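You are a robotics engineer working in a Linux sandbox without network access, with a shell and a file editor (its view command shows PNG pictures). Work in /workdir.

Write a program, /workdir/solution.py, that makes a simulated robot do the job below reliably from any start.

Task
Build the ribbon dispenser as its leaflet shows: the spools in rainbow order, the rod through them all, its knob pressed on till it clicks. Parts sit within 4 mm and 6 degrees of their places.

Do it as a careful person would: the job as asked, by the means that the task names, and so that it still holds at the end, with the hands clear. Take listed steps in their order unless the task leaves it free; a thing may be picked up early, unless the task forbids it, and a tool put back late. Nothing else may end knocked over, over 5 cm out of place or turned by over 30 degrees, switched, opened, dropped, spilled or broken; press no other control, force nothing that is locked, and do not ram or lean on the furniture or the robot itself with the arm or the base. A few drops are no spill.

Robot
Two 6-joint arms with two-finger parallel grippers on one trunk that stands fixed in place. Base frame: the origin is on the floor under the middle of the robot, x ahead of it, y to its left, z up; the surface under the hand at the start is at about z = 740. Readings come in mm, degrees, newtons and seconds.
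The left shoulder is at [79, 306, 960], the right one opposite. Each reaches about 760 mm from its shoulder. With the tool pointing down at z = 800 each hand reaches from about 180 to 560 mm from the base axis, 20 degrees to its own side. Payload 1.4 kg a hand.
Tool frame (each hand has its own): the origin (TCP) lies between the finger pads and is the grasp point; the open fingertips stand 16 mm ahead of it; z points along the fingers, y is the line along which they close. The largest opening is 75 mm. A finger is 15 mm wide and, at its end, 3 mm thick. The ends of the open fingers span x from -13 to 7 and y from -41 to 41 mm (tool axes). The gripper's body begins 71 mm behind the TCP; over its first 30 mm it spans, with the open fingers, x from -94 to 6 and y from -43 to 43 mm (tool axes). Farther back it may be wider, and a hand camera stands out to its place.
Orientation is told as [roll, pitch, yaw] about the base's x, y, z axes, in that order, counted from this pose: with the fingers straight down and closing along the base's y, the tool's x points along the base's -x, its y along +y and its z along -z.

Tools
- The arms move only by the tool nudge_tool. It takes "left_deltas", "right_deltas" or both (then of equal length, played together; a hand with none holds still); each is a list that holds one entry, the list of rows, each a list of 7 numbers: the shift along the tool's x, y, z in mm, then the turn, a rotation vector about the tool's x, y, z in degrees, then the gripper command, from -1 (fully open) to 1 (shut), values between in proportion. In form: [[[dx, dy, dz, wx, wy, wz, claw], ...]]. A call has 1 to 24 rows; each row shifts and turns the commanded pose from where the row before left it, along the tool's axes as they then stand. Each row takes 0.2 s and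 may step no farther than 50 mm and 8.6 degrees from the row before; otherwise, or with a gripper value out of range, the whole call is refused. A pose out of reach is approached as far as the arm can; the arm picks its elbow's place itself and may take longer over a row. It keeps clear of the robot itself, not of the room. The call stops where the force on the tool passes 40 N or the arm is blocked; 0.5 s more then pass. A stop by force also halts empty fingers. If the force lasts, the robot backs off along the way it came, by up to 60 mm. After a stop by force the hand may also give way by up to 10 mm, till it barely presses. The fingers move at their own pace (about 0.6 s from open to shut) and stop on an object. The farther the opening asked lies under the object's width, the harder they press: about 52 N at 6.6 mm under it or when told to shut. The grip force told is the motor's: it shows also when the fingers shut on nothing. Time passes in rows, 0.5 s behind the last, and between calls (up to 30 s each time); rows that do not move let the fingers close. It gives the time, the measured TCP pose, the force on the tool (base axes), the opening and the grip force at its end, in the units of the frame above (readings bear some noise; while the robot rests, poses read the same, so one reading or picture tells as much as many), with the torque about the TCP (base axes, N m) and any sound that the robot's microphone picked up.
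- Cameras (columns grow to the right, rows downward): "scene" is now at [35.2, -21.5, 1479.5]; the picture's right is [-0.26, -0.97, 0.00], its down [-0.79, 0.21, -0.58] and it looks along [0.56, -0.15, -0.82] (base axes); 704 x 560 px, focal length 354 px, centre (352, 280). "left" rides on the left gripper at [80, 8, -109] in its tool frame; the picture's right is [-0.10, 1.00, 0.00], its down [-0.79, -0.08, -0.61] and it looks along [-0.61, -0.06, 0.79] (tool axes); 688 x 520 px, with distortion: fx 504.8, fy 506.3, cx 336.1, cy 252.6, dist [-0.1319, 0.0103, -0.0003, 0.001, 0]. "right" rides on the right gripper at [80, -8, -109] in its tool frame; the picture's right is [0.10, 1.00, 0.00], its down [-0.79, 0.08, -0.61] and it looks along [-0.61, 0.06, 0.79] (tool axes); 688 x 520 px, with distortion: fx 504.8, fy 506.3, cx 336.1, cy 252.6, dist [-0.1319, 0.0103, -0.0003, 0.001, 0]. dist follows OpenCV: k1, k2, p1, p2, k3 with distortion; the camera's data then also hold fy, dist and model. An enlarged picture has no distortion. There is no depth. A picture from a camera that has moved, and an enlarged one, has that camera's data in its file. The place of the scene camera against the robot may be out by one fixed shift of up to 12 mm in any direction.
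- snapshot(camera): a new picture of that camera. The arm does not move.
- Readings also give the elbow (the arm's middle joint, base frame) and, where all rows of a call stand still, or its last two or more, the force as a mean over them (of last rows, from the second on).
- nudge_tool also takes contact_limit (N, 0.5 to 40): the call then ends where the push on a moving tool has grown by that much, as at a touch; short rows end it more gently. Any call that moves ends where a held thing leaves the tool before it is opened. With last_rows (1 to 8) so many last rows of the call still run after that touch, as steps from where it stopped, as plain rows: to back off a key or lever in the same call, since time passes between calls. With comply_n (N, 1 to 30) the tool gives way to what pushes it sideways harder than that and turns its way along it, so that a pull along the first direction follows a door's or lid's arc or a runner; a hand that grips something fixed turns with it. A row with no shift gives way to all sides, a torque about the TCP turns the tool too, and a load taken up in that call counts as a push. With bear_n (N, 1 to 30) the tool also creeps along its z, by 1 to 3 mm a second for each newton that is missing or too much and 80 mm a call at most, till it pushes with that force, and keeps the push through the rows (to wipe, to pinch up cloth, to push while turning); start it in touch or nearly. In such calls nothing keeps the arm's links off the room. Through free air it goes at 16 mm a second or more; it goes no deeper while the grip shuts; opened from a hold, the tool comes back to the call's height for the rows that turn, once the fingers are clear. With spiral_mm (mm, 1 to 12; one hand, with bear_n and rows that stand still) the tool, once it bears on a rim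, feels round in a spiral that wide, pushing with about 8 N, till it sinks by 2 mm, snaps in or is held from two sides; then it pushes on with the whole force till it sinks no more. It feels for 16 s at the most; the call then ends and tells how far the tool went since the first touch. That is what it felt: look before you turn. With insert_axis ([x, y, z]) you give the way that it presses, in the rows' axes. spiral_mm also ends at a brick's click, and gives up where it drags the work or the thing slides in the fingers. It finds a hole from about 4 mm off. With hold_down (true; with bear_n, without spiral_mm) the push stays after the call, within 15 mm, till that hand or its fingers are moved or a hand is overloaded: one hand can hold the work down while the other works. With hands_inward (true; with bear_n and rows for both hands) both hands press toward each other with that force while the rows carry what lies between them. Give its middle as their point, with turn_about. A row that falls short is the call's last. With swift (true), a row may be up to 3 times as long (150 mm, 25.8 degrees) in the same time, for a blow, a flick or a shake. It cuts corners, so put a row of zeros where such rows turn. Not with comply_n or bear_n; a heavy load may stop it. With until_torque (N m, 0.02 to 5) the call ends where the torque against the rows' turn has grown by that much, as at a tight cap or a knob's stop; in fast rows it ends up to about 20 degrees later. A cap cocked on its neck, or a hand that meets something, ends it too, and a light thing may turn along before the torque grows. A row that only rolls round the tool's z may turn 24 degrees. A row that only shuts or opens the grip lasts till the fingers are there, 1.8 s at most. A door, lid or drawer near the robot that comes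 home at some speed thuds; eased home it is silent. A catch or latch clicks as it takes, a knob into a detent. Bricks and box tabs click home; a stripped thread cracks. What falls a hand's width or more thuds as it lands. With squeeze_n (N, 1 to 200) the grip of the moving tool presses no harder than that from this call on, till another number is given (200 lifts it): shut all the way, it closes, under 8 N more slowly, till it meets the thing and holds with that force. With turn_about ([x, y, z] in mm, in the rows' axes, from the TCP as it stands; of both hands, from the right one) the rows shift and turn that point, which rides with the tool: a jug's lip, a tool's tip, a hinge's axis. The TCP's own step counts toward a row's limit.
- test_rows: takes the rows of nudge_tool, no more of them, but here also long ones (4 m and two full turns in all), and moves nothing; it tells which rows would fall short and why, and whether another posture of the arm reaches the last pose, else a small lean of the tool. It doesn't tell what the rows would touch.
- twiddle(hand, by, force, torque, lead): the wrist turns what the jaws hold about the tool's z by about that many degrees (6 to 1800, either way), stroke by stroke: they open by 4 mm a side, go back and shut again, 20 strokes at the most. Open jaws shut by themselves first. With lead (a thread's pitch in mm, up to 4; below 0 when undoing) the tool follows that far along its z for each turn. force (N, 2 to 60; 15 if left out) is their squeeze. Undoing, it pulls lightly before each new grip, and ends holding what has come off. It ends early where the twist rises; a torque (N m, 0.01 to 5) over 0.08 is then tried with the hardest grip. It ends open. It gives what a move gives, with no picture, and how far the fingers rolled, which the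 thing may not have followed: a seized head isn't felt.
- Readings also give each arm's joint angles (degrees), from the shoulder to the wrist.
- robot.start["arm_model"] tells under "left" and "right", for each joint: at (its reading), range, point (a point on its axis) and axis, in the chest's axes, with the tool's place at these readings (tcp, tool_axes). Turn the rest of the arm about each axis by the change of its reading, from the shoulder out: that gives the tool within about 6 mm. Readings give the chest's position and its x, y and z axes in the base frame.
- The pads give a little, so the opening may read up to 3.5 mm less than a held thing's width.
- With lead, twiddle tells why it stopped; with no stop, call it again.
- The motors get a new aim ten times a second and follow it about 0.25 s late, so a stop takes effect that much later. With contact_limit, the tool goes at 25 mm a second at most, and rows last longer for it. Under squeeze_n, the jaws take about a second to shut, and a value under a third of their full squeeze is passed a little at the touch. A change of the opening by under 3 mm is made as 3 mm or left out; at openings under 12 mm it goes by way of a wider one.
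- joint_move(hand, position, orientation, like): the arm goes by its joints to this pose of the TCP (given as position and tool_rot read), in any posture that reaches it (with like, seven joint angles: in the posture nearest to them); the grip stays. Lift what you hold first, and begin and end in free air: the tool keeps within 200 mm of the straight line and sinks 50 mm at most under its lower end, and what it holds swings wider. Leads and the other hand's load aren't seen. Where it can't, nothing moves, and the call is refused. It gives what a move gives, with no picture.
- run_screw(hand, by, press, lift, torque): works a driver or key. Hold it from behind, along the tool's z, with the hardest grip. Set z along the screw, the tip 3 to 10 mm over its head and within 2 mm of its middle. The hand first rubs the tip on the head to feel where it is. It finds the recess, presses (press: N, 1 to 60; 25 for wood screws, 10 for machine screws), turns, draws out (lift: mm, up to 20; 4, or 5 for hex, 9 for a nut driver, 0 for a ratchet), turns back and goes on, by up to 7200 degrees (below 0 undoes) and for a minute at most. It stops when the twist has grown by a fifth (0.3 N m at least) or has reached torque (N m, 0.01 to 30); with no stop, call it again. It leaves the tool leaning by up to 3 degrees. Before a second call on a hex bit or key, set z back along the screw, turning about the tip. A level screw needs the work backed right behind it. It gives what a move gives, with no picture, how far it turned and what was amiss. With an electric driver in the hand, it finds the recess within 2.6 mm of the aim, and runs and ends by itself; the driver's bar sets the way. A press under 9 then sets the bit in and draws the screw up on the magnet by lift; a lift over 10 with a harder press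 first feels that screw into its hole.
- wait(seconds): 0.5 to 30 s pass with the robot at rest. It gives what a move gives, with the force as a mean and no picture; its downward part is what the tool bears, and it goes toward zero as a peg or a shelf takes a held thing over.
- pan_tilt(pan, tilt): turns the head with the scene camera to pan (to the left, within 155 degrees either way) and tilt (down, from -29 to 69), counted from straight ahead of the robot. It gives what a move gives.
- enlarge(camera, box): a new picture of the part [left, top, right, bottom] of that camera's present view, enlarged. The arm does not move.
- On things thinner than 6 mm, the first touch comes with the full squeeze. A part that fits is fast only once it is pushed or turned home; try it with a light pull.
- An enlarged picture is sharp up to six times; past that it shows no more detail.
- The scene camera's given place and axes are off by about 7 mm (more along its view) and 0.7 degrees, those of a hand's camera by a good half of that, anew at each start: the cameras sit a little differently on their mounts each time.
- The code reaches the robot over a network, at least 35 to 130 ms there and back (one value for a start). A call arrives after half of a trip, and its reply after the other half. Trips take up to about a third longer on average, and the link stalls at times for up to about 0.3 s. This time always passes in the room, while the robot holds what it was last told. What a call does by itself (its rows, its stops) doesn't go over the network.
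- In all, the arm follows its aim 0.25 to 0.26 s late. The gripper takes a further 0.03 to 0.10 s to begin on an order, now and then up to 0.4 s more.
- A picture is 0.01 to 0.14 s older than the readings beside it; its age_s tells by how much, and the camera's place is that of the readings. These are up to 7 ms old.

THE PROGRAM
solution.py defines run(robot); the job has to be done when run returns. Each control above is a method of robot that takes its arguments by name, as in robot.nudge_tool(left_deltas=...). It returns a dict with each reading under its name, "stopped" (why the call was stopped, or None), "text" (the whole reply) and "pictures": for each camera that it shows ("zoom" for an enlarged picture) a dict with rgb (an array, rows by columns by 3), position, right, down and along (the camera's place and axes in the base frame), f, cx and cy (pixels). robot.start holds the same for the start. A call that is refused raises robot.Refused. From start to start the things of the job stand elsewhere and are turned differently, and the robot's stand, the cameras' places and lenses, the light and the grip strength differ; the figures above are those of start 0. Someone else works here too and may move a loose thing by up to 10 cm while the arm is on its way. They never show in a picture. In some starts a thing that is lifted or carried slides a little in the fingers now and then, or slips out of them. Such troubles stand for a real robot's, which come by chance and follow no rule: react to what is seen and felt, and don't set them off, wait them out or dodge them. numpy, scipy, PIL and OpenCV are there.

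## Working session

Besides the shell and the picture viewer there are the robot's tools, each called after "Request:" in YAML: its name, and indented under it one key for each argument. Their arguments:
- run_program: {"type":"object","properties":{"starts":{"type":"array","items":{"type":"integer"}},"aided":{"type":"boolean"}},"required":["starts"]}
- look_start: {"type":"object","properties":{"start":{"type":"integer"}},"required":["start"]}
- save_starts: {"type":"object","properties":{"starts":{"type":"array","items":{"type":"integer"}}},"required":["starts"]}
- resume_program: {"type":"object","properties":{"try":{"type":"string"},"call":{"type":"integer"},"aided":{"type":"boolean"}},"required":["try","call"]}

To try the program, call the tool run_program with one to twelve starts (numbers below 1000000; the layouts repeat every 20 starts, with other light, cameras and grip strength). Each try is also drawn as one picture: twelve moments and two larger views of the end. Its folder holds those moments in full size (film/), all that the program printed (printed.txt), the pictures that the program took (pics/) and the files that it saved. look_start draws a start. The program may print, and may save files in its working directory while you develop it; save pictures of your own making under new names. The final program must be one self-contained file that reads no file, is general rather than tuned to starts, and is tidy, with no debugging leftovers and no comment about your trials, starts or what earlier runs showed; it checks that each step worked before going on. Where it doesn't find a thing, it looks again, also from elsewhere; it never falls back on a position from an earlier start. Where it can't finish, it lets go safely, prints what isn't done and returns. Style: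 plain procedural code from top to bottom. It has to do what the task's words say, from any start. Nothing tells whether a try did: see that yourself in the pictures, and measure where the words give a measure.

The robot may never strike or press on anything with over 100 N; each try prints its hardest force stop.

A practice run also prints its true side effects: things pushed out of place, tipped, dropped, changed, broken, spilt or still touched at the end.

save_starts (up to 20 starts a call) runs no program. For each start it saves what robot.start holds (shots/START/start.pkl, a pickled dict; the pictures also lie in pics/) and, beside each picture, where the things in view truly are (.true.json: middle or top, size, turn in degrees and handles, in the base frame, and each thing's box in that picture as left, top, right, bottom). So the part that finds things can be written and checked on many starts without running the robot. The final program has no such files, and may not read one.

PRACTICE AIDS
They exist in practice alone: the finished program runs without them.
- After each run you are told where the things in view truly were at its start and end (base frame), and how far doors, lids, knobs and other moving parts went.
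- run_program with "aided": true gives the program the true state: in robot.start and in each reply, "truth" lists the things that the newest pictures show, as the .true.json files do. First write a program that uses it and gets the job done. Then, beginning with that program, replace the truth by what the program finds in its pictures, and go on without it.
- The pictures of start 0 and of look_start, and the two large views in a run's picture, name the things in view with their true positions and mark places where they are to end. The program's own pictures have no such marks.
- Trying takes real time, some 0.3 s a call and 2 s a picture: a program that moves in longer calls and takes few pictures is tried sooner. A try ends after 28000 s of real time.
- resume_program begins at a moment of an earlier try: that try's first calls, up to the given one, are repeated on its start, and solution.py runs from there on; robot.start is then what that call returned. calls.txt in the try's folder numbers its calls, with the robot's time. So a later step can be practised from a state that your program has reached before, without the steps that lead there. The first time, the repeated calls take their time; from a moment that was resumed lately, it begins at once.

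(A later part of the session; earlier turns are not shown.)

```bash
cd /workdir; wc -l src/*; cat dev/build.sh; cat dev/z_dev.py
```

```text
   90 src/a_geom.py
  211 src/b_shapes.py
  108 src/c_arm.py
  234 src/d_vision.py
  104 src/e_motion.py
  150 src/f_look.py
  170 src/g_find.py
  143 src/h_plan.py
  153 src/i_hands.py
  183 src/j_task.py
  233 src/k_run.py
 1779 total
#!/bin/bash
# build.sh [extra dev file]: concatenates src into solution.py
cd /workdir; cat src/[a-y]_*.py $@ > solution.py; python3 -m py_compile solution.py && wc -l solution.py


# ======================= DEV ONLY
import pickle,os,json,time,traceback
CFG=json.load(open('/workdir/dev/cfg.json'))
np.set_printoptions(precision=2,suppress=True,linewidth=220)
LOG=None;CALLS=[0];NPIC=[0];VIEWS=[];T0=time.time()
def log(*a):
    print(*a,file=LOG,flush=True)
def fmt(v,n=1): return '['+' '.join(f'{x:.{n}f}' for x in v)+']'
class Counted:
    def __init__(s,r): s.r=r;s.start=r.start;s.Refused=r.Refused
    def __getattr__(s,n):
        f=getattr(s.r,n)
        def g(**k):
            if CALLS[0]>=CFG.get('calls',1e9): raise SystemError('call limit')
            CALLS[0]+=1;r=f(**k)
            if n=='test_rows' and 'short' in r['text']: log(f'   #{CALLS[0]} WHY',re.sub(r'(, \d+)+','',r['text'])[:150])
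            t=' '.join(l for l in r['text'].splitlines() if l.split(':')[0] not in r)
            if n=='nudge_tool' and (t or r['stopped']): log(f'   #{CALLS[0]} REMARK',r['stopped'],t[:600])
            if 'left_position' in r: print(CALLS[0],n[:5],r['clock'],','.join(x[0]+str(len(k[x][0])) for x in k if 'deltas' in x),*[fmt(r[h+'_position'])+fmt(r[h+'_tool_rot'])+'F'+fmt(r[h+'_ft_force'])+f"w{r[h+'_width']} g{r[h+'_gripper_force']} |" for h in HANDS],file=TRACE,flush=True)
            for key in r:
                if 'sound' in key or 'heard' in key: log(f'   #{CALLS[0]} SOUND',r[key])
            return r
        return g
def draw(view,things,others,col,im):
    try: p,t,l=visible_edges(view,things,others)
    except ValueError: return
    if len(p):
        for (u,v) in edge_pixels(view,p[~l],t[~l])[0]: cv2.circle(im,(int(u*16),int(v*16)),8,col,-1,cv2.LINE_AA,4)
_hv=hand_view
def hand_view(job,hand,spot=None):
    before=tool_now(job,hand);v=_hv(job,hand,spot);v['hand']=hand;v['call']=CALLS[0]
    v['jump']=offset(before,tool_now(job,hand));VIEWS.append(v);del VIEWS[:-4]
    if v['match']<0.6 or norm(v['jump'][:3])>4 or CFG.get('views'): log(f"     #{CALLS[0]} view {hand} m{v['match']:.2f} jump {fmt(v['jump'])}")
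    if v['match']<0.5: save(job,v,None)
    return v
def save(job,v,part,old=None):
    im=np.clip(v['rgb'],0,255).astype(np.uint8);hands=hand_things(job,'left')+hand_things(job,'right')
    draw(v,[t for t in standing(job) if t is not old],hands,(0,255,255),im)
    if part is not None: draw(v,[part],[t for t in standing(job)+hands if t is not old],(0,255,0),im)
    cv2.imwrite(f"v{v['call']:04d}.jpg",im[:,:,::-1],[1,85])
_me=measure
def measure(job,views,part,prior,doubt):
    hand=views[0].get('hand','left');[v.setdefault('call',CALLS[0]+1000) for v in views];held=job[hand]['held'] is part;r=_me(job,views,part,prior,doubt);tool=tool_now(job,hand);pose=part['pose']
    for v in views: save(job,v,dict(part,pose=pose),part)
    part['pose']=pose
    log(f"   #{CALLS[0]} look {'held' if held else 'free'} {int(r)} q{part['quality']:.2f} m{fmt([v.get('match',1) for v in views],2)} at {fmt(offset(np.eye(4),part['pose'] if part['pose'][0,0]>0 else part['pose']@turn(Z,180)))}",
        ('slid '+fmt(untwist(inv(tool)@part['pose']@inv(prior)@tool))) if held else 'tool '+fmt(apply(inv(part['pose']),tool[:3,3])),f"w{width_of(job,hand):.1f} F{fmt(job['reading'][hand+'_ft_force'],0)}")
    return r
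_ss=see_seated
def see_seated(job,views,part,goal):
    r=_ss(job,views,part,goal)
    if not r: log('   NOTE not seated')
    return r
_pt=press_together
def press_together(job,inward):
    r=_pt(job,inward)
    if not r: log('   NOTE no click')
    return r
_ri=run_in
def run_in(job,hand,aim,away):
    r=_ri(job,hand,aim,away)
    if CFG.get('lag'): log('      lag',fmt(job[hand]['lag']),fmt(np.degrees(joint_turns(job[hand],job[hand]['aim'])[0]-joint_turns(job[hand],job[hand]['told'])[0]),2))
    return r
_fm=find_missing
def find_missing(job,view):
    _fm(job,view);view['call']=CALLS[0];save(job,view,None);pickle.dump((view,job['parts']),open(f'fm{CALLS[0]}.pkl','wb'));log('missing',missing_parts(job))
_cb=check_board
def check_board(job):
    a=job['board']['pose'];_cb(job)
    if a is not job['board']['pose']: log('   BOARD',fmt(untwist(job['board']['pose']),2))
_lr=look_round
def look_round(job,*a):
    log(f'  #{CALLS[0]} LOOKROUND',a);print('lookround',CALLS[0],a);return _lr(job,*a)
_dr=drive
def drive(job,paths):
    r=_dr(job,paths)
    if not r:
        log(f'   #{CALLS[0]} SHORT',*[h+fmt(tool_numbers(job[h]['told']),0)+'->'+fmt(tool_numbers(p[-1]),0) for h,p in paths.items()])
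    return r
_take=take
def take(job,part,plan):
    log(f"  #{CALLS[0]} take {plan['hand']} {part['colour']} {part['kind']} cost {plan['cost']:.1f}",fmt(tool_numbers(plan['take']),0),'->',fmt(tool_numbers(plan['leave']),0))
    return _take(job,part,plan)
def checkpoint(job,k):
    pickle.dump((CALLS[0],k,job['robot'].start,{n:v for n,v in job.items() if n!='robot'}),open(f'ck{k:02d}.pkl','wb'))
    log(f'== step {k} at call {CALLS[0]} clock {job["reading"]["clock"]} real {time.time()-T0:.0f}')
def run(robot):
    global LOG,TRACE
    TRACE=open('trace.txt','w');LOG=open('log.txt','w');robot=Counted(robot);first=0
    try:
        if robot.start.get('clock',1)>0.5 or 'arm_model' not in robot.start:
            CALLS[0],first,robot.start,job=pickle.load(open(CFG['resume'],'rb'));job['robot']=robot;[job[h].setdefault('failed',[]) for h in HANDS]
            for p in job['parts']+[job['board']]: p['shape']=SHAPES[p['kind']]
        else:
            job=new_job(robot);log('begin',begin(job));log('missing',missing_parts(job),'kit',fmt(untwist(job['kit'])))
        for k,step in enumerate(STEPS):
            if first<=k<CFG.get('last',99):
                checkpoint(job,k)
                if not fill(job,*step): print('FAILED',k);empty_hands(job);break
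        else: checkpoint(job,min(CFG.get('last',99),k+1));print('DONE',[(p['colour'],p['kind']) for p in misplaced(job)] if 'last' not in CFG else '')
    except SystemError as e: print('SYS',e)
    except Exception:
        log(traceback.format_exc());print(traceback.format_exc()[-600:])

_fo=forget
def forget(job,part):
    log('   NOTE forget',part['kind'],fmt(middle_of(part),0));_fo(job,part)
_pb=put_back
def put_back(job,hand):
    log('   NOTE put back');_pb(job,hand)
```

```bash
cd /workdir; cat src/a_geom.py src/b_shapes.py src/c_arm.py
```

```text
import re
from functools import lru_cache

import cv2
import numpy as np
from scipy.spatial import ConvexHull
from scipy.spatial.transform import Rotation

# ---------------------------------------------------------------- poses (4 x 4 matrices, mm)

X, Y, Z = np.eye(3)
DOWN = np.diag([-1.0, 1.0, -1.0, 1.0])


def shift(x=0.0, y=0.0, z=0.0):
    T = np.eye(4)
    T[:3, 3] = x, y, z
    return T


def turn(axis, degrees):
    T = np.eye(4)
    T[:3, :3] = cv2.Rodrigues(np.radians(degrees) * np.asarray(axis, float))[0]
    return T


def inv(T):
    U = np.eye(4)
    U[:3, :3] = T[:3, :3].T
    U[:3, 3] = -T[:3, :3].T @ T[:3, 3]
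    return U


def apply(T, points):
    return np.asarray(points, float) @ T[:3, :3].T + T[:3, 3]


def twist(step):
    """The pose for a shift (mm) and a rotation vector (degrees)."""
    return shift(*step[:3]) @ turn(step[3:], 1.0)


def untwist(T):
    return np.r_[T[:3, 3], Rotation.from_matrix(T[:3, :3]).as_rotvec(degrees=True)]


def offset(A, B):
    """The shift and turn that take pose A to pose B, along the axes that both are given in."""
    return np.r_[B[:3, 3] - A[:3, 3], untwist(B @ inv(A))[3:]]


def moved(T, step):
    """Pose T shifted, and turned about its own origin, along the axes that it is given in."""
    U = turn(step[3:], 1.0) @ T
    U[:3, 3] = T[:3, 3] + step[:3]
    return U


def norm(v):
    return float(np.linalg.norm(v))


def both_parts(T):
    """Takes a shift and turn along a pose's own axes to the axes that the pose is given in."""
    return np.kron(np.eye(2), T[:3, :3])


def doubt_at(doubt, frame, pose):
    """A doubt (sigmas or a covariance) about steps of one frame, as the covariance of steps of a pose fixed to it."""
    link = inv(pose) @ frame
    spread = both_parts(link)
    spread[:3, 3:] = np.radians(np.cross(link[:3, 3], link[:3, :3].T)).T
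    return spread @ (np.diag(np.square(doubt)) if np.ndim(doubt) == 1 else doubt) @ spread.T


def lifted(T, height):
    return shift(0, 0, height) @ T


def tool_pose(position, yaw=0.0, lean=(0.0, 0.0)):
    """A tool that points down, leaned about x and y and then turned about the vertical."""
    return shift(*position) @ turn(Z, yaw) @ turn([*lean, 0], 1.0) @ DOWN


def tool_numbers(T):
    """The position, yaw and lean of a tool's pose, as one row."""
    axis = np.cross(-Z, T[:3, 2])
    lean = axis * np.degrees(np.arctan2(norm(axis), -T[2, 2])) / max(norm(axis), 1e-9)
    upright = turn(lean, -1.0) @ T @ DOWN
    return np.r_[T[:3, 3], np.degrees(np.arctan2(upright[1, 0], upright[0, 0])), (lean @ upright[:3, :3])[:2]]


# ---------------------------------------------------------------- shapes: edges to look for, solids that hide them

def new_shape():
    return {"points": np.zeros((0, 3)), "tangents": np.zeros((0, 3)), "line": np.zeros(0, bool),
            "drums": [], "solids": []}


def add_edge(shape, a, b, step=2.0, line=False):
    a, b = np.array(a, float), np.array(b, float)
    count = max(1, round(norm(b - a) / step))
    along = np.linspace(0, 1, count + 2)[1:-1, None]
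    shape["points"] = np.vstack([shape["points"], a + along * (b - a)])
    shape["tangents"] = np.vstack([shape["tangents"], np.tile((b - a) / norm(b - a), (count, 1))])
    shape["line"] = np.r_[shape["line"], np.full(count, line)]


def add_loop(shape, corners, step=2.0):
    for a, b in zip(corners, np.roll(corners, -1, axis=0)):
        add_edge(shape, a, b, step)


def add_solid(shape, corners):
    corners = np.array(corners, float)
    planes = np.unique(ConvexHull(corners).equations.round(5), axis=0)
    middle = (corners.min(0) + corners.max(0)) / 2
    shape["solids"].append((planes, middle, np.linalg.norm(corners - middle, axis=1).max(), corners))


def box_corners(xs, ys, zs):
    return [(x, y, z) for x in xs for y in ys for z in zs]


def rectangle(xs, ys, z):
    return np.array([(xs[0], ys[0], z), (xs[1], ys[0], z), (xs[1], ys[1], z), (xs[0], ys[1], z)], float)


def arc(radius, y, z=0.0, first=0.0, last=360.0, step=2.0):
    """Points of a circle round an axis that runs along y at height z."""
    count = max(12, round(np.radians(last - first) * radius / step))
    angles = np.radians(np.linspace(first, last, count + 1))
    return np.c_[radius * np.cos(angles), np.full(count + 1, y), z + radius * np.sin(angles)]


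def add_ring(shape, radius, y, z=0.0):
    add_loop(shape, arc(radius, y, z)[:-1], 4.0)


def add_drum(shape, radius, y0, y1, rims=True):
    shape["drums"].append((radius, y0, y1))
    add_solid(shape, np.vstack([arc(radius, y, step=radius / 4)[:-1] for y in (y0, y1)]))
    for y in (y0, y1) if rims else ():
        add_ring(shape, radius, y)


def add_sheet(shape, outline, across):
    """The edges of a flat part: its outline on both faces, and the short edges at its corners."""
    outline, across = np.array(outline, float), np.array(across, float)
    for side in (-0.5, 0.5):
        add_loop(shape, outline + side * across)
    for before, corner, after in zip(np.roll(outline, 1, 0), outline, np.roll(outline, -1, 0)):
        if (corner - before) @ (after - corner) < 0.5 * norm(corner - before) * norm(after - corner):
            add_edge(shape, corner - across / 2, corner + across / 2, 1.0)


# The kit's frame has its origin on the mat under the middle of the base board, z up and y along the rod.

BOARD_TOP, SLOT_FLOOR, AXIS_HEIGHT, PLATE_TOP = 20.0, 8.0, 48.0, 92.0
PLATE_Y, DIVIDER_YS, RAIL_X = 91.0, (-60.0, -30.0, 0.0, 30.0, 60.0), 37.0


def board_shape():
    shape = new_shape()
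    add_loop(shape, rectangle((-51.9, 51.9), (-111.9, 111.9), BOARD_TOP), 3.0)
    add_solid(shape, box_corners((-52, 52), (-112, 112), (0, BOARD_TOP)))
    for y, half in [(-PLATE_Y, 3.4), (PLATE_Y, 3.4)] + [(y, 2.4) for y in DIVIDER_YS]:
        for side in (-1, 1):
            add_edge(shape, (-28.4, y + side * half, BOARD_TOP), (28.4, y + side * half, BOARD_TOP), 3.0)
            add_edge(shape, (side * 28.45, y - half, BOARD_TOP), (side * 28.45, y + half, BOARD_TOP), 1.0)
    for y in range(-75, 76, 30):
        for x in (-19, 19):
            add_solid(shape, box_corners((x - 2.5, x + 2.5), (y - 10, y + 10), (BOARD_TOP, BOARD_TOP + 3)))
    return shape


def mat_shape():
    shape = new_shape()
    add_loop(shape, rectangle((-160.3, 159.6), (-389.8, 389.8), 0), 6.0)
    for x in range(-140, 141, 20):
        add_edge(shape, (x - 0.1, -385, 0), (x - 0.1, 385, 0), 8.0, True)
    for y in range(-370, 371, 20):
        add_edge(shape, (-155, y - 0.1, 0), (155, y - 0.1, 0), 8.0, True)
    return shape


def plate_shape():
    shape = new_shape()
    half = [(28, 0), (28, 12.4), (48, 12.4), (48, 84), (40.4, 84), (40.4, 74), (33.6, 74), (33.6, 84)]
    add_sheet(shape, [(x, 0, z) for x, z in half] + [(-x, 0, z) for x, z in half[::-1]], 6 * Y)
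    for y in (-3, 3):
        add_ring(shape, 5.9, y, 40)
    for xs, zs in (((-28, 28), (0, 20)), ((-48, 48), (12.4, 74)), ((-33.6, 33.6), (70, 84)),
                   ((40.4, 48), (70, 84)), ((-48, -40.4), (70, 84))):
        add_solid(shape, box_corners(xs, (-3, 3), zs))
    return shape


def divider_shape():
    shape = new_shape()
    outline = np.vstack([arc(28, 0, 46, 0, 180, 4.0), [(-28, 0, 0), (28, 0, 0)]])
    add_sheet(shape, outline, 4 * Y)
    add_solid(shape, np.vstack([outline - 2 * Y, outline + 2 * Y]))
    for y in (-2, 2):
        add_ring(shape, 9, y, 40)
    return shape


def spool_shape():
    shape = new_shape()
    add_drum(shape, 26.3, -9.8, 9.8, False)
    add_drum(shape, 28, -11, -9.8)
    add_drum(shape, 28, 9.8, 11)
    for y in (-11, 11):
        add_ring(shape, 10, y)
        add_ring(shape, 15.2, y)
    return shape


def rod_shape():
    shape = new_shape()
    add_drum(shape, 5, -91, 109.8, False)
    add_drum(shape, 12, -110, -92.5)
    for radius, y in ((8.9, -113), (10.5, -91), (5, 109.8), (2.6, 113)):
        add_ring(shape, radius, y)
    return shape


def knob_shape():
    shape = new_shape()
    add_drum(shape, 11.9, -11.5, 8.4)
    add_solid(shape, np.vstack([arc(11.9, 8.4, step=3.0)[:-1], arc(9.1, 11.5, step=3.0)[:-1]]))
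    add_ring(shape, 9.1, 11.5)
    add_ring(shape, 5.2, -11.5)
    return shape


def rail_shape():
    shape = new_shape()
    half = [(87.6, 0), (87.6, 10), (94.4, 10), (94.4, 0), (108, 0), (108, 20)]
    add_sheet(shape, [(0, y, z) for y, z in half] + [(0, -y, z) for y, z in half[::-1]], 6 * X)
    for ys, zs in (((-108, 108), (10, 20)), ((-87.6, 87.6), (0, 15)), ((94.4, 108), (0, 15)), ((-108, -94.4), (0, 15))):
        add_solid(shape, box_corners((-3, 3), ys, zs))
    return shape


def trunk_shape():
    """The block that the arms stand on, in the robot's frame."""
    shape = new_shape()
    add_solid(shape, box_corners((-62, 160), (-400, 400), (700, 880)))
    return shape


def finger_outline(width):
    """The edges of the fingers that their own camera sees against the room, in the tool's frame."""
    shape = new_shape()
    for side in (-1, 1):
        for a, b, step in (((6.57, 4.34, 5), (6.65, 7.78, -14), 1.0), ((6.82, 11.27, -22), (6.79, 23.0, -50), 2.0),
                           ((-18.0, 0.16, 0), (-46.0, 2.02, -31.4), 2.0), ((6.0, 0.7, 15.3), (6.0, 1.8, 15.3), 0.3)):
            add_edge(shape, *((x, side * (width / 2 + y), z) for x, y, z in (a, b)), step)
    return shape


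@lru_cache(maxsize=None)
def gripper_shape(width):
    """The gripper with its wrist and camera, a little oversize, in the tool's frame."""
    shape = new_shape()
    sections = [(16, -5.5, 3), (-14, -31, 8.3), (-52, -76, 24.5), (-72, -94, 27)]
    for side in (-1, 1):
        for pair in zip(sections, sections[1:]):
            corners = [(x, side * (width / 2 + y), z) for z, back, thick in pair for x in (back, 7.2) for y in (0, thick)]
            add_solid(shape, corners)
            for a, b in zip(corners[:4], corners[4:]):
                add_edge(shape, a, b, 2.5)
    body, wrist, camera = ((-96, 10), (-47, 47), (-101, -64)), ((-94, -10), (-34, 34), (-205, -101)), ((62, 102), (-26, 26), (-132, -92))
    for spans in (body, wrist):
        add_solid(shape, box_corners(*spans))
    for spans in (body, wrist, camera):
        for z in spans[2]:
            add_loop(shape, rectangle(*spans[:2], z), 8.0)
    shape["points"] = np.vstack([shape["points"], *(solid[3] for solid in shape["solids"])])
    return shape


SHAPES = {"board": board_shape(), "mat": mat_shape(), "plate": plate_shape(), "divider": divider_shape(),
          "spool": spool_shape(), "rod": rod_shape(), "knob": knob_shape(), "rail": rail_shape()}
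TRUNK = {"shape": trunk_shape(), "pose": np.eye(4)}


def gap_to(points, thing):
    """How far the nearest of these points is from a thing; below zero if it is inside."""
    local, gap = apply(inv(thing["pose"]), points), 50.0
    for planes, middle, radius, _ in thing["shape"]["solids"]:
        near = local[np.sum((local - middle) ** 2, axis=1) < (radius + 15) ** 2]
        if len(near):
            gap = min(gap, (near @ planes[:, :3].T + planes[:, 3]).max(1).min())
    return gap


def gap_between(one, other):
    return min(gap_to(apply(a["pose"], a["shape"]["points"]), b) for a, b in ((one, other), (other, one)))


# ---------------------------------------------------------------- the arms: reach, and where the tools truly are

HANDS = ("left", "right")
SIDE = {"left": 1, "right": -1}
OTHER = {"left": "right", "right": "left"}

# The readings are off by: joint zeros, a shift and turn of the arm's foot and of its tool, sag, and a local rest.
LOCAL_ERROR = np.array([1.2, 1.2, 0.6, 0.25, 0.25, 0.3])
ARM_ERROR = np.r_[[3.0] * 6, [14.0] * 3, [0.7] * 3, [4.0] * 3, [1.0] * 3, [1.0] * 6, LOCAL_ERROR]


def told_tool(reading, hand):
    pose = shift(*reading[hand + "_position"])
    pose[:3, :3] = Rotation.from_euler("xyz", reading[hand + "_tool_rot"], degrees=True).as_matrix()
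    return pose @ DOWN


def told_camera(picture):
    pose = shift(*picture["position"])
    pose[:3, :3] = Rotation.from_matrix(np.c_[picture["right"], picture["down"], picture["along"]]).as_matrix()
    return pose


def new_arm(start, hand):
    """An arm's state. Its geometry is given in its own plane: axes across, out and up, and joints as up + i out."""
    model, joints = start["arm_model"][hand], [0, 1, 3, 4, 5, 6]
    points, axes = np.array(model["point"])[joints] + start["chest position"], np.array(model["axis"])[joints]
    wrist = points[4] + axes[4] * (axes[4] @ (points[5] - points[4]))
    plane = shift(*points[0])
    plane[:3, :3] = np.c_[axes[1], np.cross(Z, axes[1]), Z]
    senses = np.sign(np.sum(axes @ plane[:3, :3] * (Z, X, X, X, Y, -Z), axis=1))
    tool = told_tool(start, hand)
    last_link, mount = inv(tool) @ shift(*wrist - points[0]) @ plane, inv(tool) @ told_camera(start["pictures"][hand])
    return {"plane": plane, "joints": apply(inv(plane), [*points[:4], wrist]) @ (0, -1j, 1), "last link": last_link,
            "limits": np.sort((np.array(model["range"]).T - model["at"])[:, joints] * senses, axis=0),
            "told": tool, "aim": tool, "lag": np.zeros(6), "claw": -1.0, "told mount": mount, "mount": mount,
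            "errors": np.zeros(len(ARM_ERROR)), "doubt": np.diag(ARM_ERROR ** 2), "held": None, "watching": False, "failed": []}


def joint_turns(arm, tool):
    """How far each joint is from its start (radians) for a told pose of the tool, and the room left to the limits."""
    link = inv(arm["plane"]) @ tool @ arm["last link"]
    swing = np.arctan2(link[0, 3], -link[1, 3])
    link = turn(Z, -np.degrees(swing)) @ link
    nod, wag, roll = np.arctan2(-link[1, 2], link[2, 2]), np.arcsin(np.clip(link[0, 2], -1, 1)), np.arctan2(link[0, 1], link[0, 0])
    shoulder, upper, fore, hand = np.diff(arm["joints"])
    span = link[2, 3] - 1j * link[1, 3] - shoulder - hand * np.exp(1j * nod)
    bend = np.arccos(min(1, (abs(span) ** 2 - abs(upper) ** 2 - abs(fore) ** 2) / (2 * abs(upper * fore))))
    elbow = bend - np.angle(fore / upper)
    lift = np.angle(span / (upper + fore * np.exp(1j * elbow)))
    turns = np.array([swing, lift, elbow, nod - lift - elbow, wag, roll])
    low, high = arm["limits"] - np.degrees(turns)
    return turns, min(-low.max(), high.min(), abs(upper) + abs(fore) - abs(span) - 5)


def joint_axes(arm, tool):
    """A point on each joint's axis and the axis itself, for a told pose of the tool."""
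    turns = joint_turns(arm, tool)[0]
    plane, nods = arm["plane"] @ turn(Z, np.degrees(turns[0])), np.cumsum([0, *turns[1:4]])
    flat = np.cumsum([0, *np.diff(arm["joints"]) * np.exp(1j * nods), 0])
    axes = np.array([Z, X, X, X, (0, np.cos(nods[3]), np.sin(nods[3]))]) @ plane[:3, :3].T
    return apply(plane, np.c_[np.zeros(6), -flat.imag, flat.real]), np.vstack([axes, -(tool @ arm["last link"])[:3, 2]])


def error_slopes(job, hand, told):
    """How the tool's true pose depends on the arm's errors, for a told pose in the kit's frame."""
    points, axes = joint_axes(job[hand], job["kit"] @ told)
    points, axes = apply(inv(job["kit"]), points), axes @ job["kit"][:3, :3]
    by_joint = np.vstack([np.radians(np.cross(axes, told[:3, 3] - points)).T, axes.T])
    by_foot = np.eye(6)
    by_foot[:3, 3:] = np.radians(np.cross(np.eye(3), told[:3, 3])).T
    return np.hstack([by_joint, by_foot, both_parts(told), by_joint * by_joint[2] / np.radians(300), np.eye(6)])


def told_now(job, hand):
    return inv(job["kit"]) @ job[hand]["told"]


def tool_now(job, hand):
    """The best guess of the tool's true pose, in the kit's frame."""
    told = told_now(job, hand)
    return moved(told, error_slopes(job, hand, told) @ job[hand]["errors"])


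def told_for(job, hand, pose):
    """What the robot will tell, in its own frame, when the tool truly has this pose."""
    told = pose
    for _ in range(2):
        told = moved(pose, -error_slopes(job, hand, told) @ job[hand]["errors"])
    return job["kit"] @ told


def forget_local_error(arm, travel):
    keep = np.r_[np.ones(len(ARM_ERROR) - 6), np.full(6, 0.9 * np.exp(-travel / 80))]
    arm["errors"] = arm["errors"] * keep
    arm["doubt"] = arm["doubt"] * np.outer(keep, keep) + np.diag((1 - keep ** 2) * ARM_ERROR ** 2)


def learn_error(job, hand, seen, noise):
    """Take a measured pose of the tool into the arm's error model (a Kalman filter)."""
    arm, told = job[hand], told_now(job, hand)
    slopes = error_slopes(job, hand, told)
    gain = arm["doubt"] @ slopes.T @ np.linalg.inv(slopes @ arm["doubt"] @ slopes.T + noise)
    arm["errors"] = arm["errors"] + gain @ (offset(told, seen) - slopes @ arm["errors"])
    doubt = arm["doubt"] - gain @ slopes @ arm["doubt"]
    arm["doubt"] = (doubt + doubt.T) / 2
```

```bash
cd /workdir; cat src/d_vision.py src/e_motion.py
```

```text
# ---------------------------------------------------------------- pictures and edge fitting

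def make_view(picture):
    """A picture without distortion, with its pinhole data and the camera's pose as the robot tells it."""
    rgb = picture["rgb"].astype(np.float32)
    f, cx, cy = picture["f"], picture["cx"] - 0.5, picture["cy"] - 0.5
    valid = np.ones(rgb.shape[:2], np.uint8)
    if "dist" in picture:
        lens = np.array([[f, 0, cx], [0, picture["fy"], cy], [0, 0, 1]])
        cx, cy = cx + 30, cy + 20
        maps = cv2.initUndistortRectifyMap(lens, np.array(picture["dist"]), None,
                                           np.array([[f, 0, cx], [0, f, cy], [0, 0, 1]]),
                                           (rgb.shape[1] + 60, rgb.shape[0] + 40), cv2.CV_32FC1)
        rgb = cv2.remap(rgb, *maps, cv2.INTER_CUBIC, borderMode=cv2.BORDER_REPLICATE)
        valid = cv2.remap(valid, *maps, cv2.INTER_NEAREST)
    valid = cv2.erode(valid, np.ones((9, 9), np.uint8), borderValue=0)
    rgb = cv2.GaussianBlur(rgb, (0, 0), 0.7)
    return {"rgb": rgb, "tone": np.log(np.maximum(rgb, 0) + 25), "valid": valid, "f": f, "centre": np.array([cx, cy]),
            "told": told_camera(picture), "pose": told_camera(picture), "riders": []}


def project(view, points):
    """Pixels of points that are given in the camera's frame."""
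    return view["f"] * points[..., :2] / np.maximum(points[..., 2:], 1e-3) + view["centre"]


def pixel_values(image, pixels):
    """The image at the nearest pixels; zero outside of it."""
    u, v = np.rint(np.clip(pixels[..., 0], -1, 9999)).astype(int), np.rint(np.clip(pixels[..., 1], -1, 9999)).astype(int)
    inside = (u >= 0) & (v >= 0) & (u < image.shape[1]) & (v < image.shape[0])
    values = image[np.where(inside, v, 0), np.where(inside, u, 0)]
    values[~inside] = 0
    return values


def hidden(eye, points, things):
    """Which points a solid of these things hides from the eye."""
    result = np.zeros(len(points), bool)
    for thing in things:
        back = inv(thing["pose"])
        start = apply(back, eye)
        rays = apply(back, points) - start
        length = np.linalg.norm(rays, axis=1)
        rays /= length[:, None]
        for planes, middle, radius, _ in thing["shape"]["solids"]:
            along = rays @ (middle - start)
            near = np.flatnonzero((norm(middle - start) ** 2 - along ** 2 < radius ** 2) & (along < length + radius) & ~result)
            if len(near):
                slope = rays[near] @ planes[:, :3].T
                reach = -(planes[:, :3] @ start + planes[:, 3] + 0.04) / np.where(np.abs(slope) < 1e-9, 1e-9, slope)
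                enter = np.where(slope <= -1e-9, reach, 0).max(1)
                leave = np.where(slope > -1e-9, reach, 1e9).min(1)
                result[near] = (enter < leave) & (enter < length[near] - 0.2)
    return result


def thing_edges(thing, eye):
    """Points along a thing's edges and along the outlines of its round parts, with their directions."""
    shape = thing["shape"]
    points, tangents, line = [shape["points"]], [shape["tangents"]], [shape["line"]]
    x, _, z = apply(inv(thing["pose"]), eye)
    for radius, y0, y1 in shape["drums"]:
        if np.hypot(x, z) > radius:
            ys = np.linspace(y0, y1, round((y1 - y0) / 2) + 2)[1:-1]
            for angle in np.arctan2(z, x) + np.array([-1, 1]) * np.arccos(radius / np.hypot(x, z)):
                points.append(radius * np.array([np.cos(angle), 0, np.sin(angle)]) + ys[:, None] * Y)
                tangents.append(np.tile(Y, (len(ys), 1)))
                line.append(np.zeros(len(ys), bool))
    return apply(thing["pose"], np.vstack(points)), np.vstack(tangents) @ thing["pose"][:3, :3].T, np.concatenate(line)


def visible_edges(view, things, others=(), margin=0):
    """The edges of these things that the view should show."""
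    eye = view["pose"][:3, 3]
    points, tangents, line = (np.concatenate(c) for c in zip(*[thing_edges(thing, eye) for thing in things]))
    local = apply(inv(view["pose"]), points)
    pixels = project(view, local)
    size = np.array(view["valid"].shape[::-1])
    keep = (local[:, 2] > 25) & np.all((pixels > -margin) & (pixels < size + margin), axis=1)
    keep &= np.abs(np.sum(tangents * (points - eye), axis=1)) < 0.97 * np.linalg.norm(local, axis=1)
    riders = [dict(thing, pose=view["pose"] @ thing["pose"]) for thing in view["riders"]]
    keep[keep] = ~hidden(eye, points[keep], [*riders, *things, *others])
    return points[keep], tangents[keep], line[keep]


def edge_pixels(view, points, tangents):
    """Pixels of edge points and the unit normals of the edges in the picture."""
    back = inv(view["pose"])
    pixels = project(view, apply(back, points))
    along = project(view, apply(back, points + 0.1 * tangents)) - pixels
    along /= np.linalg.norm(along, axis=1, keepdims=True) + 1e-12
    return pixels, np.c_[-along[:, 1], along[:, 0]]


def find_edges(view, pixels, normals, line, reach):
    """Up to four edges (or bright lines) across each pixel's normal: their distances and their strengths."""
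    steps = np.arange(-reach - 3, reach + 4)
    along = np.c_[normals[:, 1], -normals[:, 0]] * np.where(line, 2.5, 0.8)[:, None]
    profile = 0
    for side in range(-2, 3):
        where = ((pixels + side * along)[:, None] + steps[:, None] * normals[:, None]).astype(np.float32)
        profile = profile + cv2.remap(view["tone"], where, None, cv2.INTER_LINEAR, borderMode=cv2.BORDER_REPLICATE) / 5
    step = np.linalg.norm(profile[:, 3:-1] - profile[:, 1:-3], axis=2) / 0.07
    grey = profile.mean(2)
    ridge = np.minimum(grey[:, 2:-2] - grey[:, :-4], grey[:, 2:-2] - grey[:, 4:])
    crest = (grey[:, 2:-2] - (grey[:, :-4] + grey[:, 4:]) / 2) / 0.015
    response = np.where(line[:, None], crest, step)
    before, here, after = response[:, :-2], response[:, 1:-1], response[:, 2:]
    peak = (here >= before) & (here > after) & (here > 0.6) & (~line[:, None] | (ridge[:, 1:-1] > 0))
    place = steps[3:-3] + 0.5 * (before - after) / np.minimum(before - 2 * here + after, -1e-6)
    strength = np.where(peak, here, 0)
    best = np.argsort(-strength, axis=1)[:, :4]
    strength = np.take_along_axis(strength, best, 1)
    strength *= strength > 0.25 * strength[:, :1]
    strength *= pixel_values(view["valid"], pixels)[:, None]
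    return np.where(strength > 0, np.take_along_axis(place, best, 1), 1e3), strength


def edge_slopes(view, points, normals, pose, is_camera):
    """How far edge pixels move along their normals for small steps of a pose along its own axes."""
    back = inv(view["pose"])
    local = apply(back, points)
    pull = np.c_[normals, -np.sum(normals * local[:, :2], axis=1) / local[:, 2]] * view["f"] / local[:, 2:]
    if is_camera:
        pull = -pull
    pull = pull @ (back @ pose)[:3, :3]
    return np.c_[pull, np.radians(np.cross(apply(inv(pose), points), pull))]


def settle_fit(slopes, places, weight, stiffness, astray, scales):
    """The robust least-squares step that lays predicted edges on found ones, held back by a prior."""
    step = np.zeros(len(astray))
    for scale in scales:
        gaps = places - (slopes @ step)[:, None]
        nearest = np.abs(gaps).argmin(1)[:, None]
        gap, place = np.take_along_axis(gaps, nearest, 1)[:, 0], np.take_along_axis(places, nearest, 1)[:, 0]
        trust = weight * np.exp(-0.5 * np.minimum(gap / scale, 9) ** 2) * (np.abs(gap) < 4 * scale) / max(scale, 1) ** 2
        information = (slopes.T * trust) @ slopes
        step = np.linalg.solve(information + stiffness, (slopes.T * trust) @ place - stiffness @ astray)
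    return step, gap, information


def stiffness_of(sigma):
    sigma = np.asarray(sigma, float)
    return np.diag(sigma ** -2.0) if sigma.ndim == 1 else np.linalg.inv(sigma)


def fit(views, subject, things, others, sigma, prior=None, reaches=(10, 5, 3)):
    """Refine the pose of a view or of a thing from the edges of the things; tell how well they match."""
    prior = subject["pose"] if prior is None else prior
    stiffness = stiffness_of(sigma)
    result = {"match": 0.0, "count": 0, "score": 0.0, "information": np.zeros((6, 6))}
    for reach in reaches:
        parts = []
        for view in views:
            points, tangents, line = visible_edges(view, things, others)
            pixels, normals = edge_pixels(view, points, tangents)
            keep = pixel_values(view["valid"], pixels) > 0
            if keep.any():
                places, _ = find_edges(view, pixels[keep], normals[keep], line[keep], reach)
                parts.append((edge_slopes(view, points[keep], normals[keep], subject["pose"], subject is view), places, line[keep]))
        if not parts:
            return result
        slopes, places, line = (np.concatenate(c) for c in zip(*parts))
        step, gap, information = settle_fit(slopes, places, np.where(line, 0.3, 1.0), stiffness,
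                                            untwist(inv(prior) @ subject["pose"]), np.geomspace(reach / 2, 0.8, 8))
        subject["pose"] = subject["pose"] @ twist(step)
        hit = np.exp(-0.5 * np.minimum(np.abs(gap), 9) ** 2)
        weight = np.where(line, 0.3, 1.0)
        result = {"match": float(hit @ weight / weight.sum()), "count": float(weight.sum()), "score": float(hit @ weight),
                  "information": information}
    return result


def edge_maps(view):
    """Half-size maps of how edge-like the picture is across each of eight directions."""
    if "maps" not in view:
        tone = cv2.resize(view["tone"], None, fx=0.5, fy=0.5, interpolation=cv2.INTER_AREA)
        du, dv = cv2.Sobel(tone, -1, 1, 0) / 4, cv2.Sobel(tone, -1, 0, 1) / 4
        uu, vv, uv = (du * du).sum(2), (dv * dv).sum(2), (du * dv).sum(2)
        size, direction = np.sqrt(uu + vv), np.arctan2(2 * uv, uu - vv) / 2
        size = size / (size + 0.2) * (size > 0.7 * cv2.dilate(size, np.ones((3, 3), np.uint8)))
        size *= cv2.resize(view["valid"], size.shape[::-1], interpolation=cv2.INTER_NEAREST)
        maps = [size * np.cos(direction - k * np.pi / 8) ** 12 for k in range(8)]
        view["maps"] = np.array([cv2.GaussianBlur(cv2.dilate(m, np.ones((2, 2), np.uint8)), (0, 0), 1.0) for m in maps], np.float32)
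    return view["maps"]


def best_slide(view, pixels, normals, reach):
    """The slide in the picture, within reach, that lays these edge pixels best on edges; and its score."""
    half = int(reach / 2)
    pad = 2 * half + 1
    if view.get("padded", (None,))[0] != pad:
        view["padded"] = pad, np.pad(edge_maps(view), ((0, 0), (pad, pad), (pad, pad)))
    windows = np.lib.stride_tricks.sliding_window_view(view["padded"][1], (pad, pad), axis=(1, 2))
    u, v = (np.clip(np.rint(pixels[:, k] / 2) + pad - half, 0, windows.shape[2 - k] - 1).astype(int) for k in (0, 1))
    total = windows[np.rint(np.arctan2(normals[:, 1], normals[:, 0]) * 8 / np.pi).astype(int) % 8, v, u].mean(0)
    row, column = np.unravel_index(total.argmax(), total.shape)
    return 2.0 * np.array([column - half, row - half]), float(total.max())


def search(view, subject, things, others, sigma, reach, tries=60, keep=5):
    """Like fit, for a pose that is known only roughly: many guesses are slid over the picture first."""
    prior, stiffness, is_camera = subject["pose"], stiffness_of(sigma), subject is view
    points, tangents, line = visible_edges(view, things, others, reach / 2)
    stride = np.count_nonzero(~line) // 300 + 1
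    points, tangents = points[~line][::stride], tangents[~line][::stride]
    guesses = [(0.0, prior)]
    spread = np.linalg.cholesky(np.linalg.inv(stiffness))
    for draw in np.random.default_rng(0).normal(size=(tries if len(points) > 10 else 0, 6)):
        pose, carry, slide, score = prior @ twist(spread @ draw), np.eye(4), None, 0.0
        wanted = edge_pixels(dict(view, pose=prior) if is_camera else view, points, tangents)[0]
        for _ in range(2):
            for _ in range(2):
                subject["pose"], carry = pose, np.eye(4) if is_camera else pose @ inv(prior)
                there = apply(carry, points)
                pixels = project(view, apply(inv(view["pose"]), there))
                slopes = np.array([edge_slopes(view, there, np.tile(n, (len(there), 1)), pose, is_camera).mean(0) for n in np.eye(2)])
                gain = np.linalg.solve(stiffness + slopes.T @ slopes * 4, slopes.T * 4)
                pose = pose @ twist(gain @ (wanted - pixels).mean(0))
            subject["pose"], carry = pose, np.eye(4) if is_camera else pose @ inv(prior)
            if slide is None:
                pixels, normals = edge_pixels(view, apply(carry, points), tangents @ carry[:3, :3].T)
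                slide, score = best_slide(view, pixels, normals, reach)
                wanted = pixels + slide
        guesses.append((score, pose))
    results = []
    for _, pose in [guesses[0], *sorted(guesses[1:], key=lambda guess: -guess[0])[:keep]]:
        subject["pose"] = pose
        results.append((fit([view], subject, things, others, sigma, prior, (16, 10, 5, 3)), subject["pose"]))
    result, subject["pose"] = max(results, key=lambda r: r[0]["score"] * r[0]["match"])
    return result


# ---------------------------------------------------------------- moving

FAST, BRISK, SLOW, CREEP = (35.0, 6.0), (15.0, 4.0), (6.0, 2.0), (1.2, 0.6)


def take_reading(job, reading):
    job["reading"] = reading
    for hand in HANDS:
        job[hand]["told"] = told_tool(reading, hand)


def width_of(job, hand):
    return job["reading"][hand + "_width"]


def path_through(start, aims, pace):
    """Poses no farther apart than the pace (mm, degrees), from a start through these aims."""
    path = []
    for aim in aims:
        first, last = tool_numbers(start), tool_numbers(aim)
        count = int(max(norm((last - first)[:3]) / pace[0], norm((last - first)[3:]) / pace[1])) + 1
        shares = np.arange(1, count + 1) / count
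        if pace == FAST and count > 1:
            shares = np.r_[0.3 / count, shares[:-1], 1 - 0.4 / count, 1 - 0.1 / count, 1]
        path += [tool_pose(row[:3], row[3], row[4:]) for row in first + np.outer(shares, last - first)]
        start = aim
    return path


def rows_for(arm, aims):
    return [[[*untwist(inv(a) @ b).tolist(), arm["claw"]] for a, b in zip([arm["aim"], *aims], aims)]]


def drive(job, paths):
    """Lead the commanded poses of one or both hands along paths, as far as these are in reach; tell whether to the end."""
    robot, length = job["robot"], max(len(path) for path in paths.values())
    for hand, path in paths.items():
        forget_local_error(job[hand], norm(offset(job[hand]["aim"], path[-1]) * [1, 1, 1, 3, 3, 3]))
    for first in range(0, length, 24):
        aims = {hand: (path + path[-1:] * length)[first:min(first + 24, length)] for hand, path in paths.items()}
        verdict = robot.test_rows(**{hand + "_deltas": rows_for(job[hand], aims[hand]) for hand in paths})["text"]
        count = min(map(int, re.findall(r"short: row (\d+)", verdict)), default=25) - 1
        aims = {hand: aims[hand][:max(count, 1)] for hand in paths}
        take_reading(job, robot.nudge_tool(**{hand + "_deltas": rows_for(job[hand], aims[hand]) for hand in paths}))
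        for hand in paths:
            job[hand]["aim"] = aims[hand][-1]
        if not count or job["reading"]["stopped"] or any(fell_short(job, hand) for hand in paths):
            for hand in paths:
                job[hand]["aim"] = job[hand]["told"]
            return False
        if count < 24:
            return False
    return True


def trail(job, hand):
    """How much farther than usual the tool is behind its aim."""
    return offset(job[hand]["told"], job[hand]["aim"]) - job[hand]["lag"]


def fell_short(job, hand):
    """Whether the tool is far more behind its aim than the push on it explains."""
    gap, push = trail(job, hand), norm(job["reading"][hand + "_ft_force"])
    return norm(gap[:3]) > 25 + 5 * push or norm(gap[3:]) > 10 + 2 * push


def came_to_rest(job, hand, trust):
    """After a move in free air: note how the tool lags, and tell whether nothing has held it back."""
    if norm(trail(job, hand)[:3]) > 16:
        return False
    job[hand]["lag"] = np.clip(job[hand]["lag"] + trust * trail(job, hand), -20, 20)
    return True


def aim_for(job, hand, pose):
    return moved(told_for(job, hand, pose), job[hand]["lag"])


def travel(job, routes, pace=FAST):
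    """Take one or both tools through true poses in free air; tell whether they arrived."""
    paths = {hand: path_through(job[hand]["aim"], [aim_for(job, hand, pose) for pose in poses], pace) for hand, poses in routes.items()}
    return drive(job, paths) and all([came_to_rest(job, hand, 0.5) for hand in routes])


def set_opening(job, hand, width):
    arm = job[hand]
    arm["claw"] = float(np.clip(1 - width / 37.5, -1, 1))
    take_reading(job, job["robot"].nudge_tool(**{hand + "_deltas": rows_for(arm, [arm["aim"]] * 2)}))


def glide(job, hand, aims, pace=SLOW):
    return drive(job, {hand: path_through(job[hand]["aim"], aims, pace)})


def run_in(job, hand, aim, away):
    """Come to an aim with each joint turning the same way as every time, so that their friction repeats."""
    by_joint = both_parts(job["kit"]) @ error_slopes(job, hand, inv(job["kit"]) @ aim)[:, :6]
    wag = -np.sign(by_joint[:3, 0] @ by_joint[:3, 4])
    away = both_parts(job["kit"]) @ np.r_[away, 0, 0, 0]
    first = moved(aim, away + by_joint @ [0.9, 0, 0, 0, 0.9 * wag, 0.9])
    path = path_through(job[hand]["aim"], [first], BRISK) + [first] + path_through(first, [moved(aim, away / 2), aim], (4.0, 1.0))
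    return drive(job, {hand: path}) and came_to_rest(job, hand, 0.85)
```

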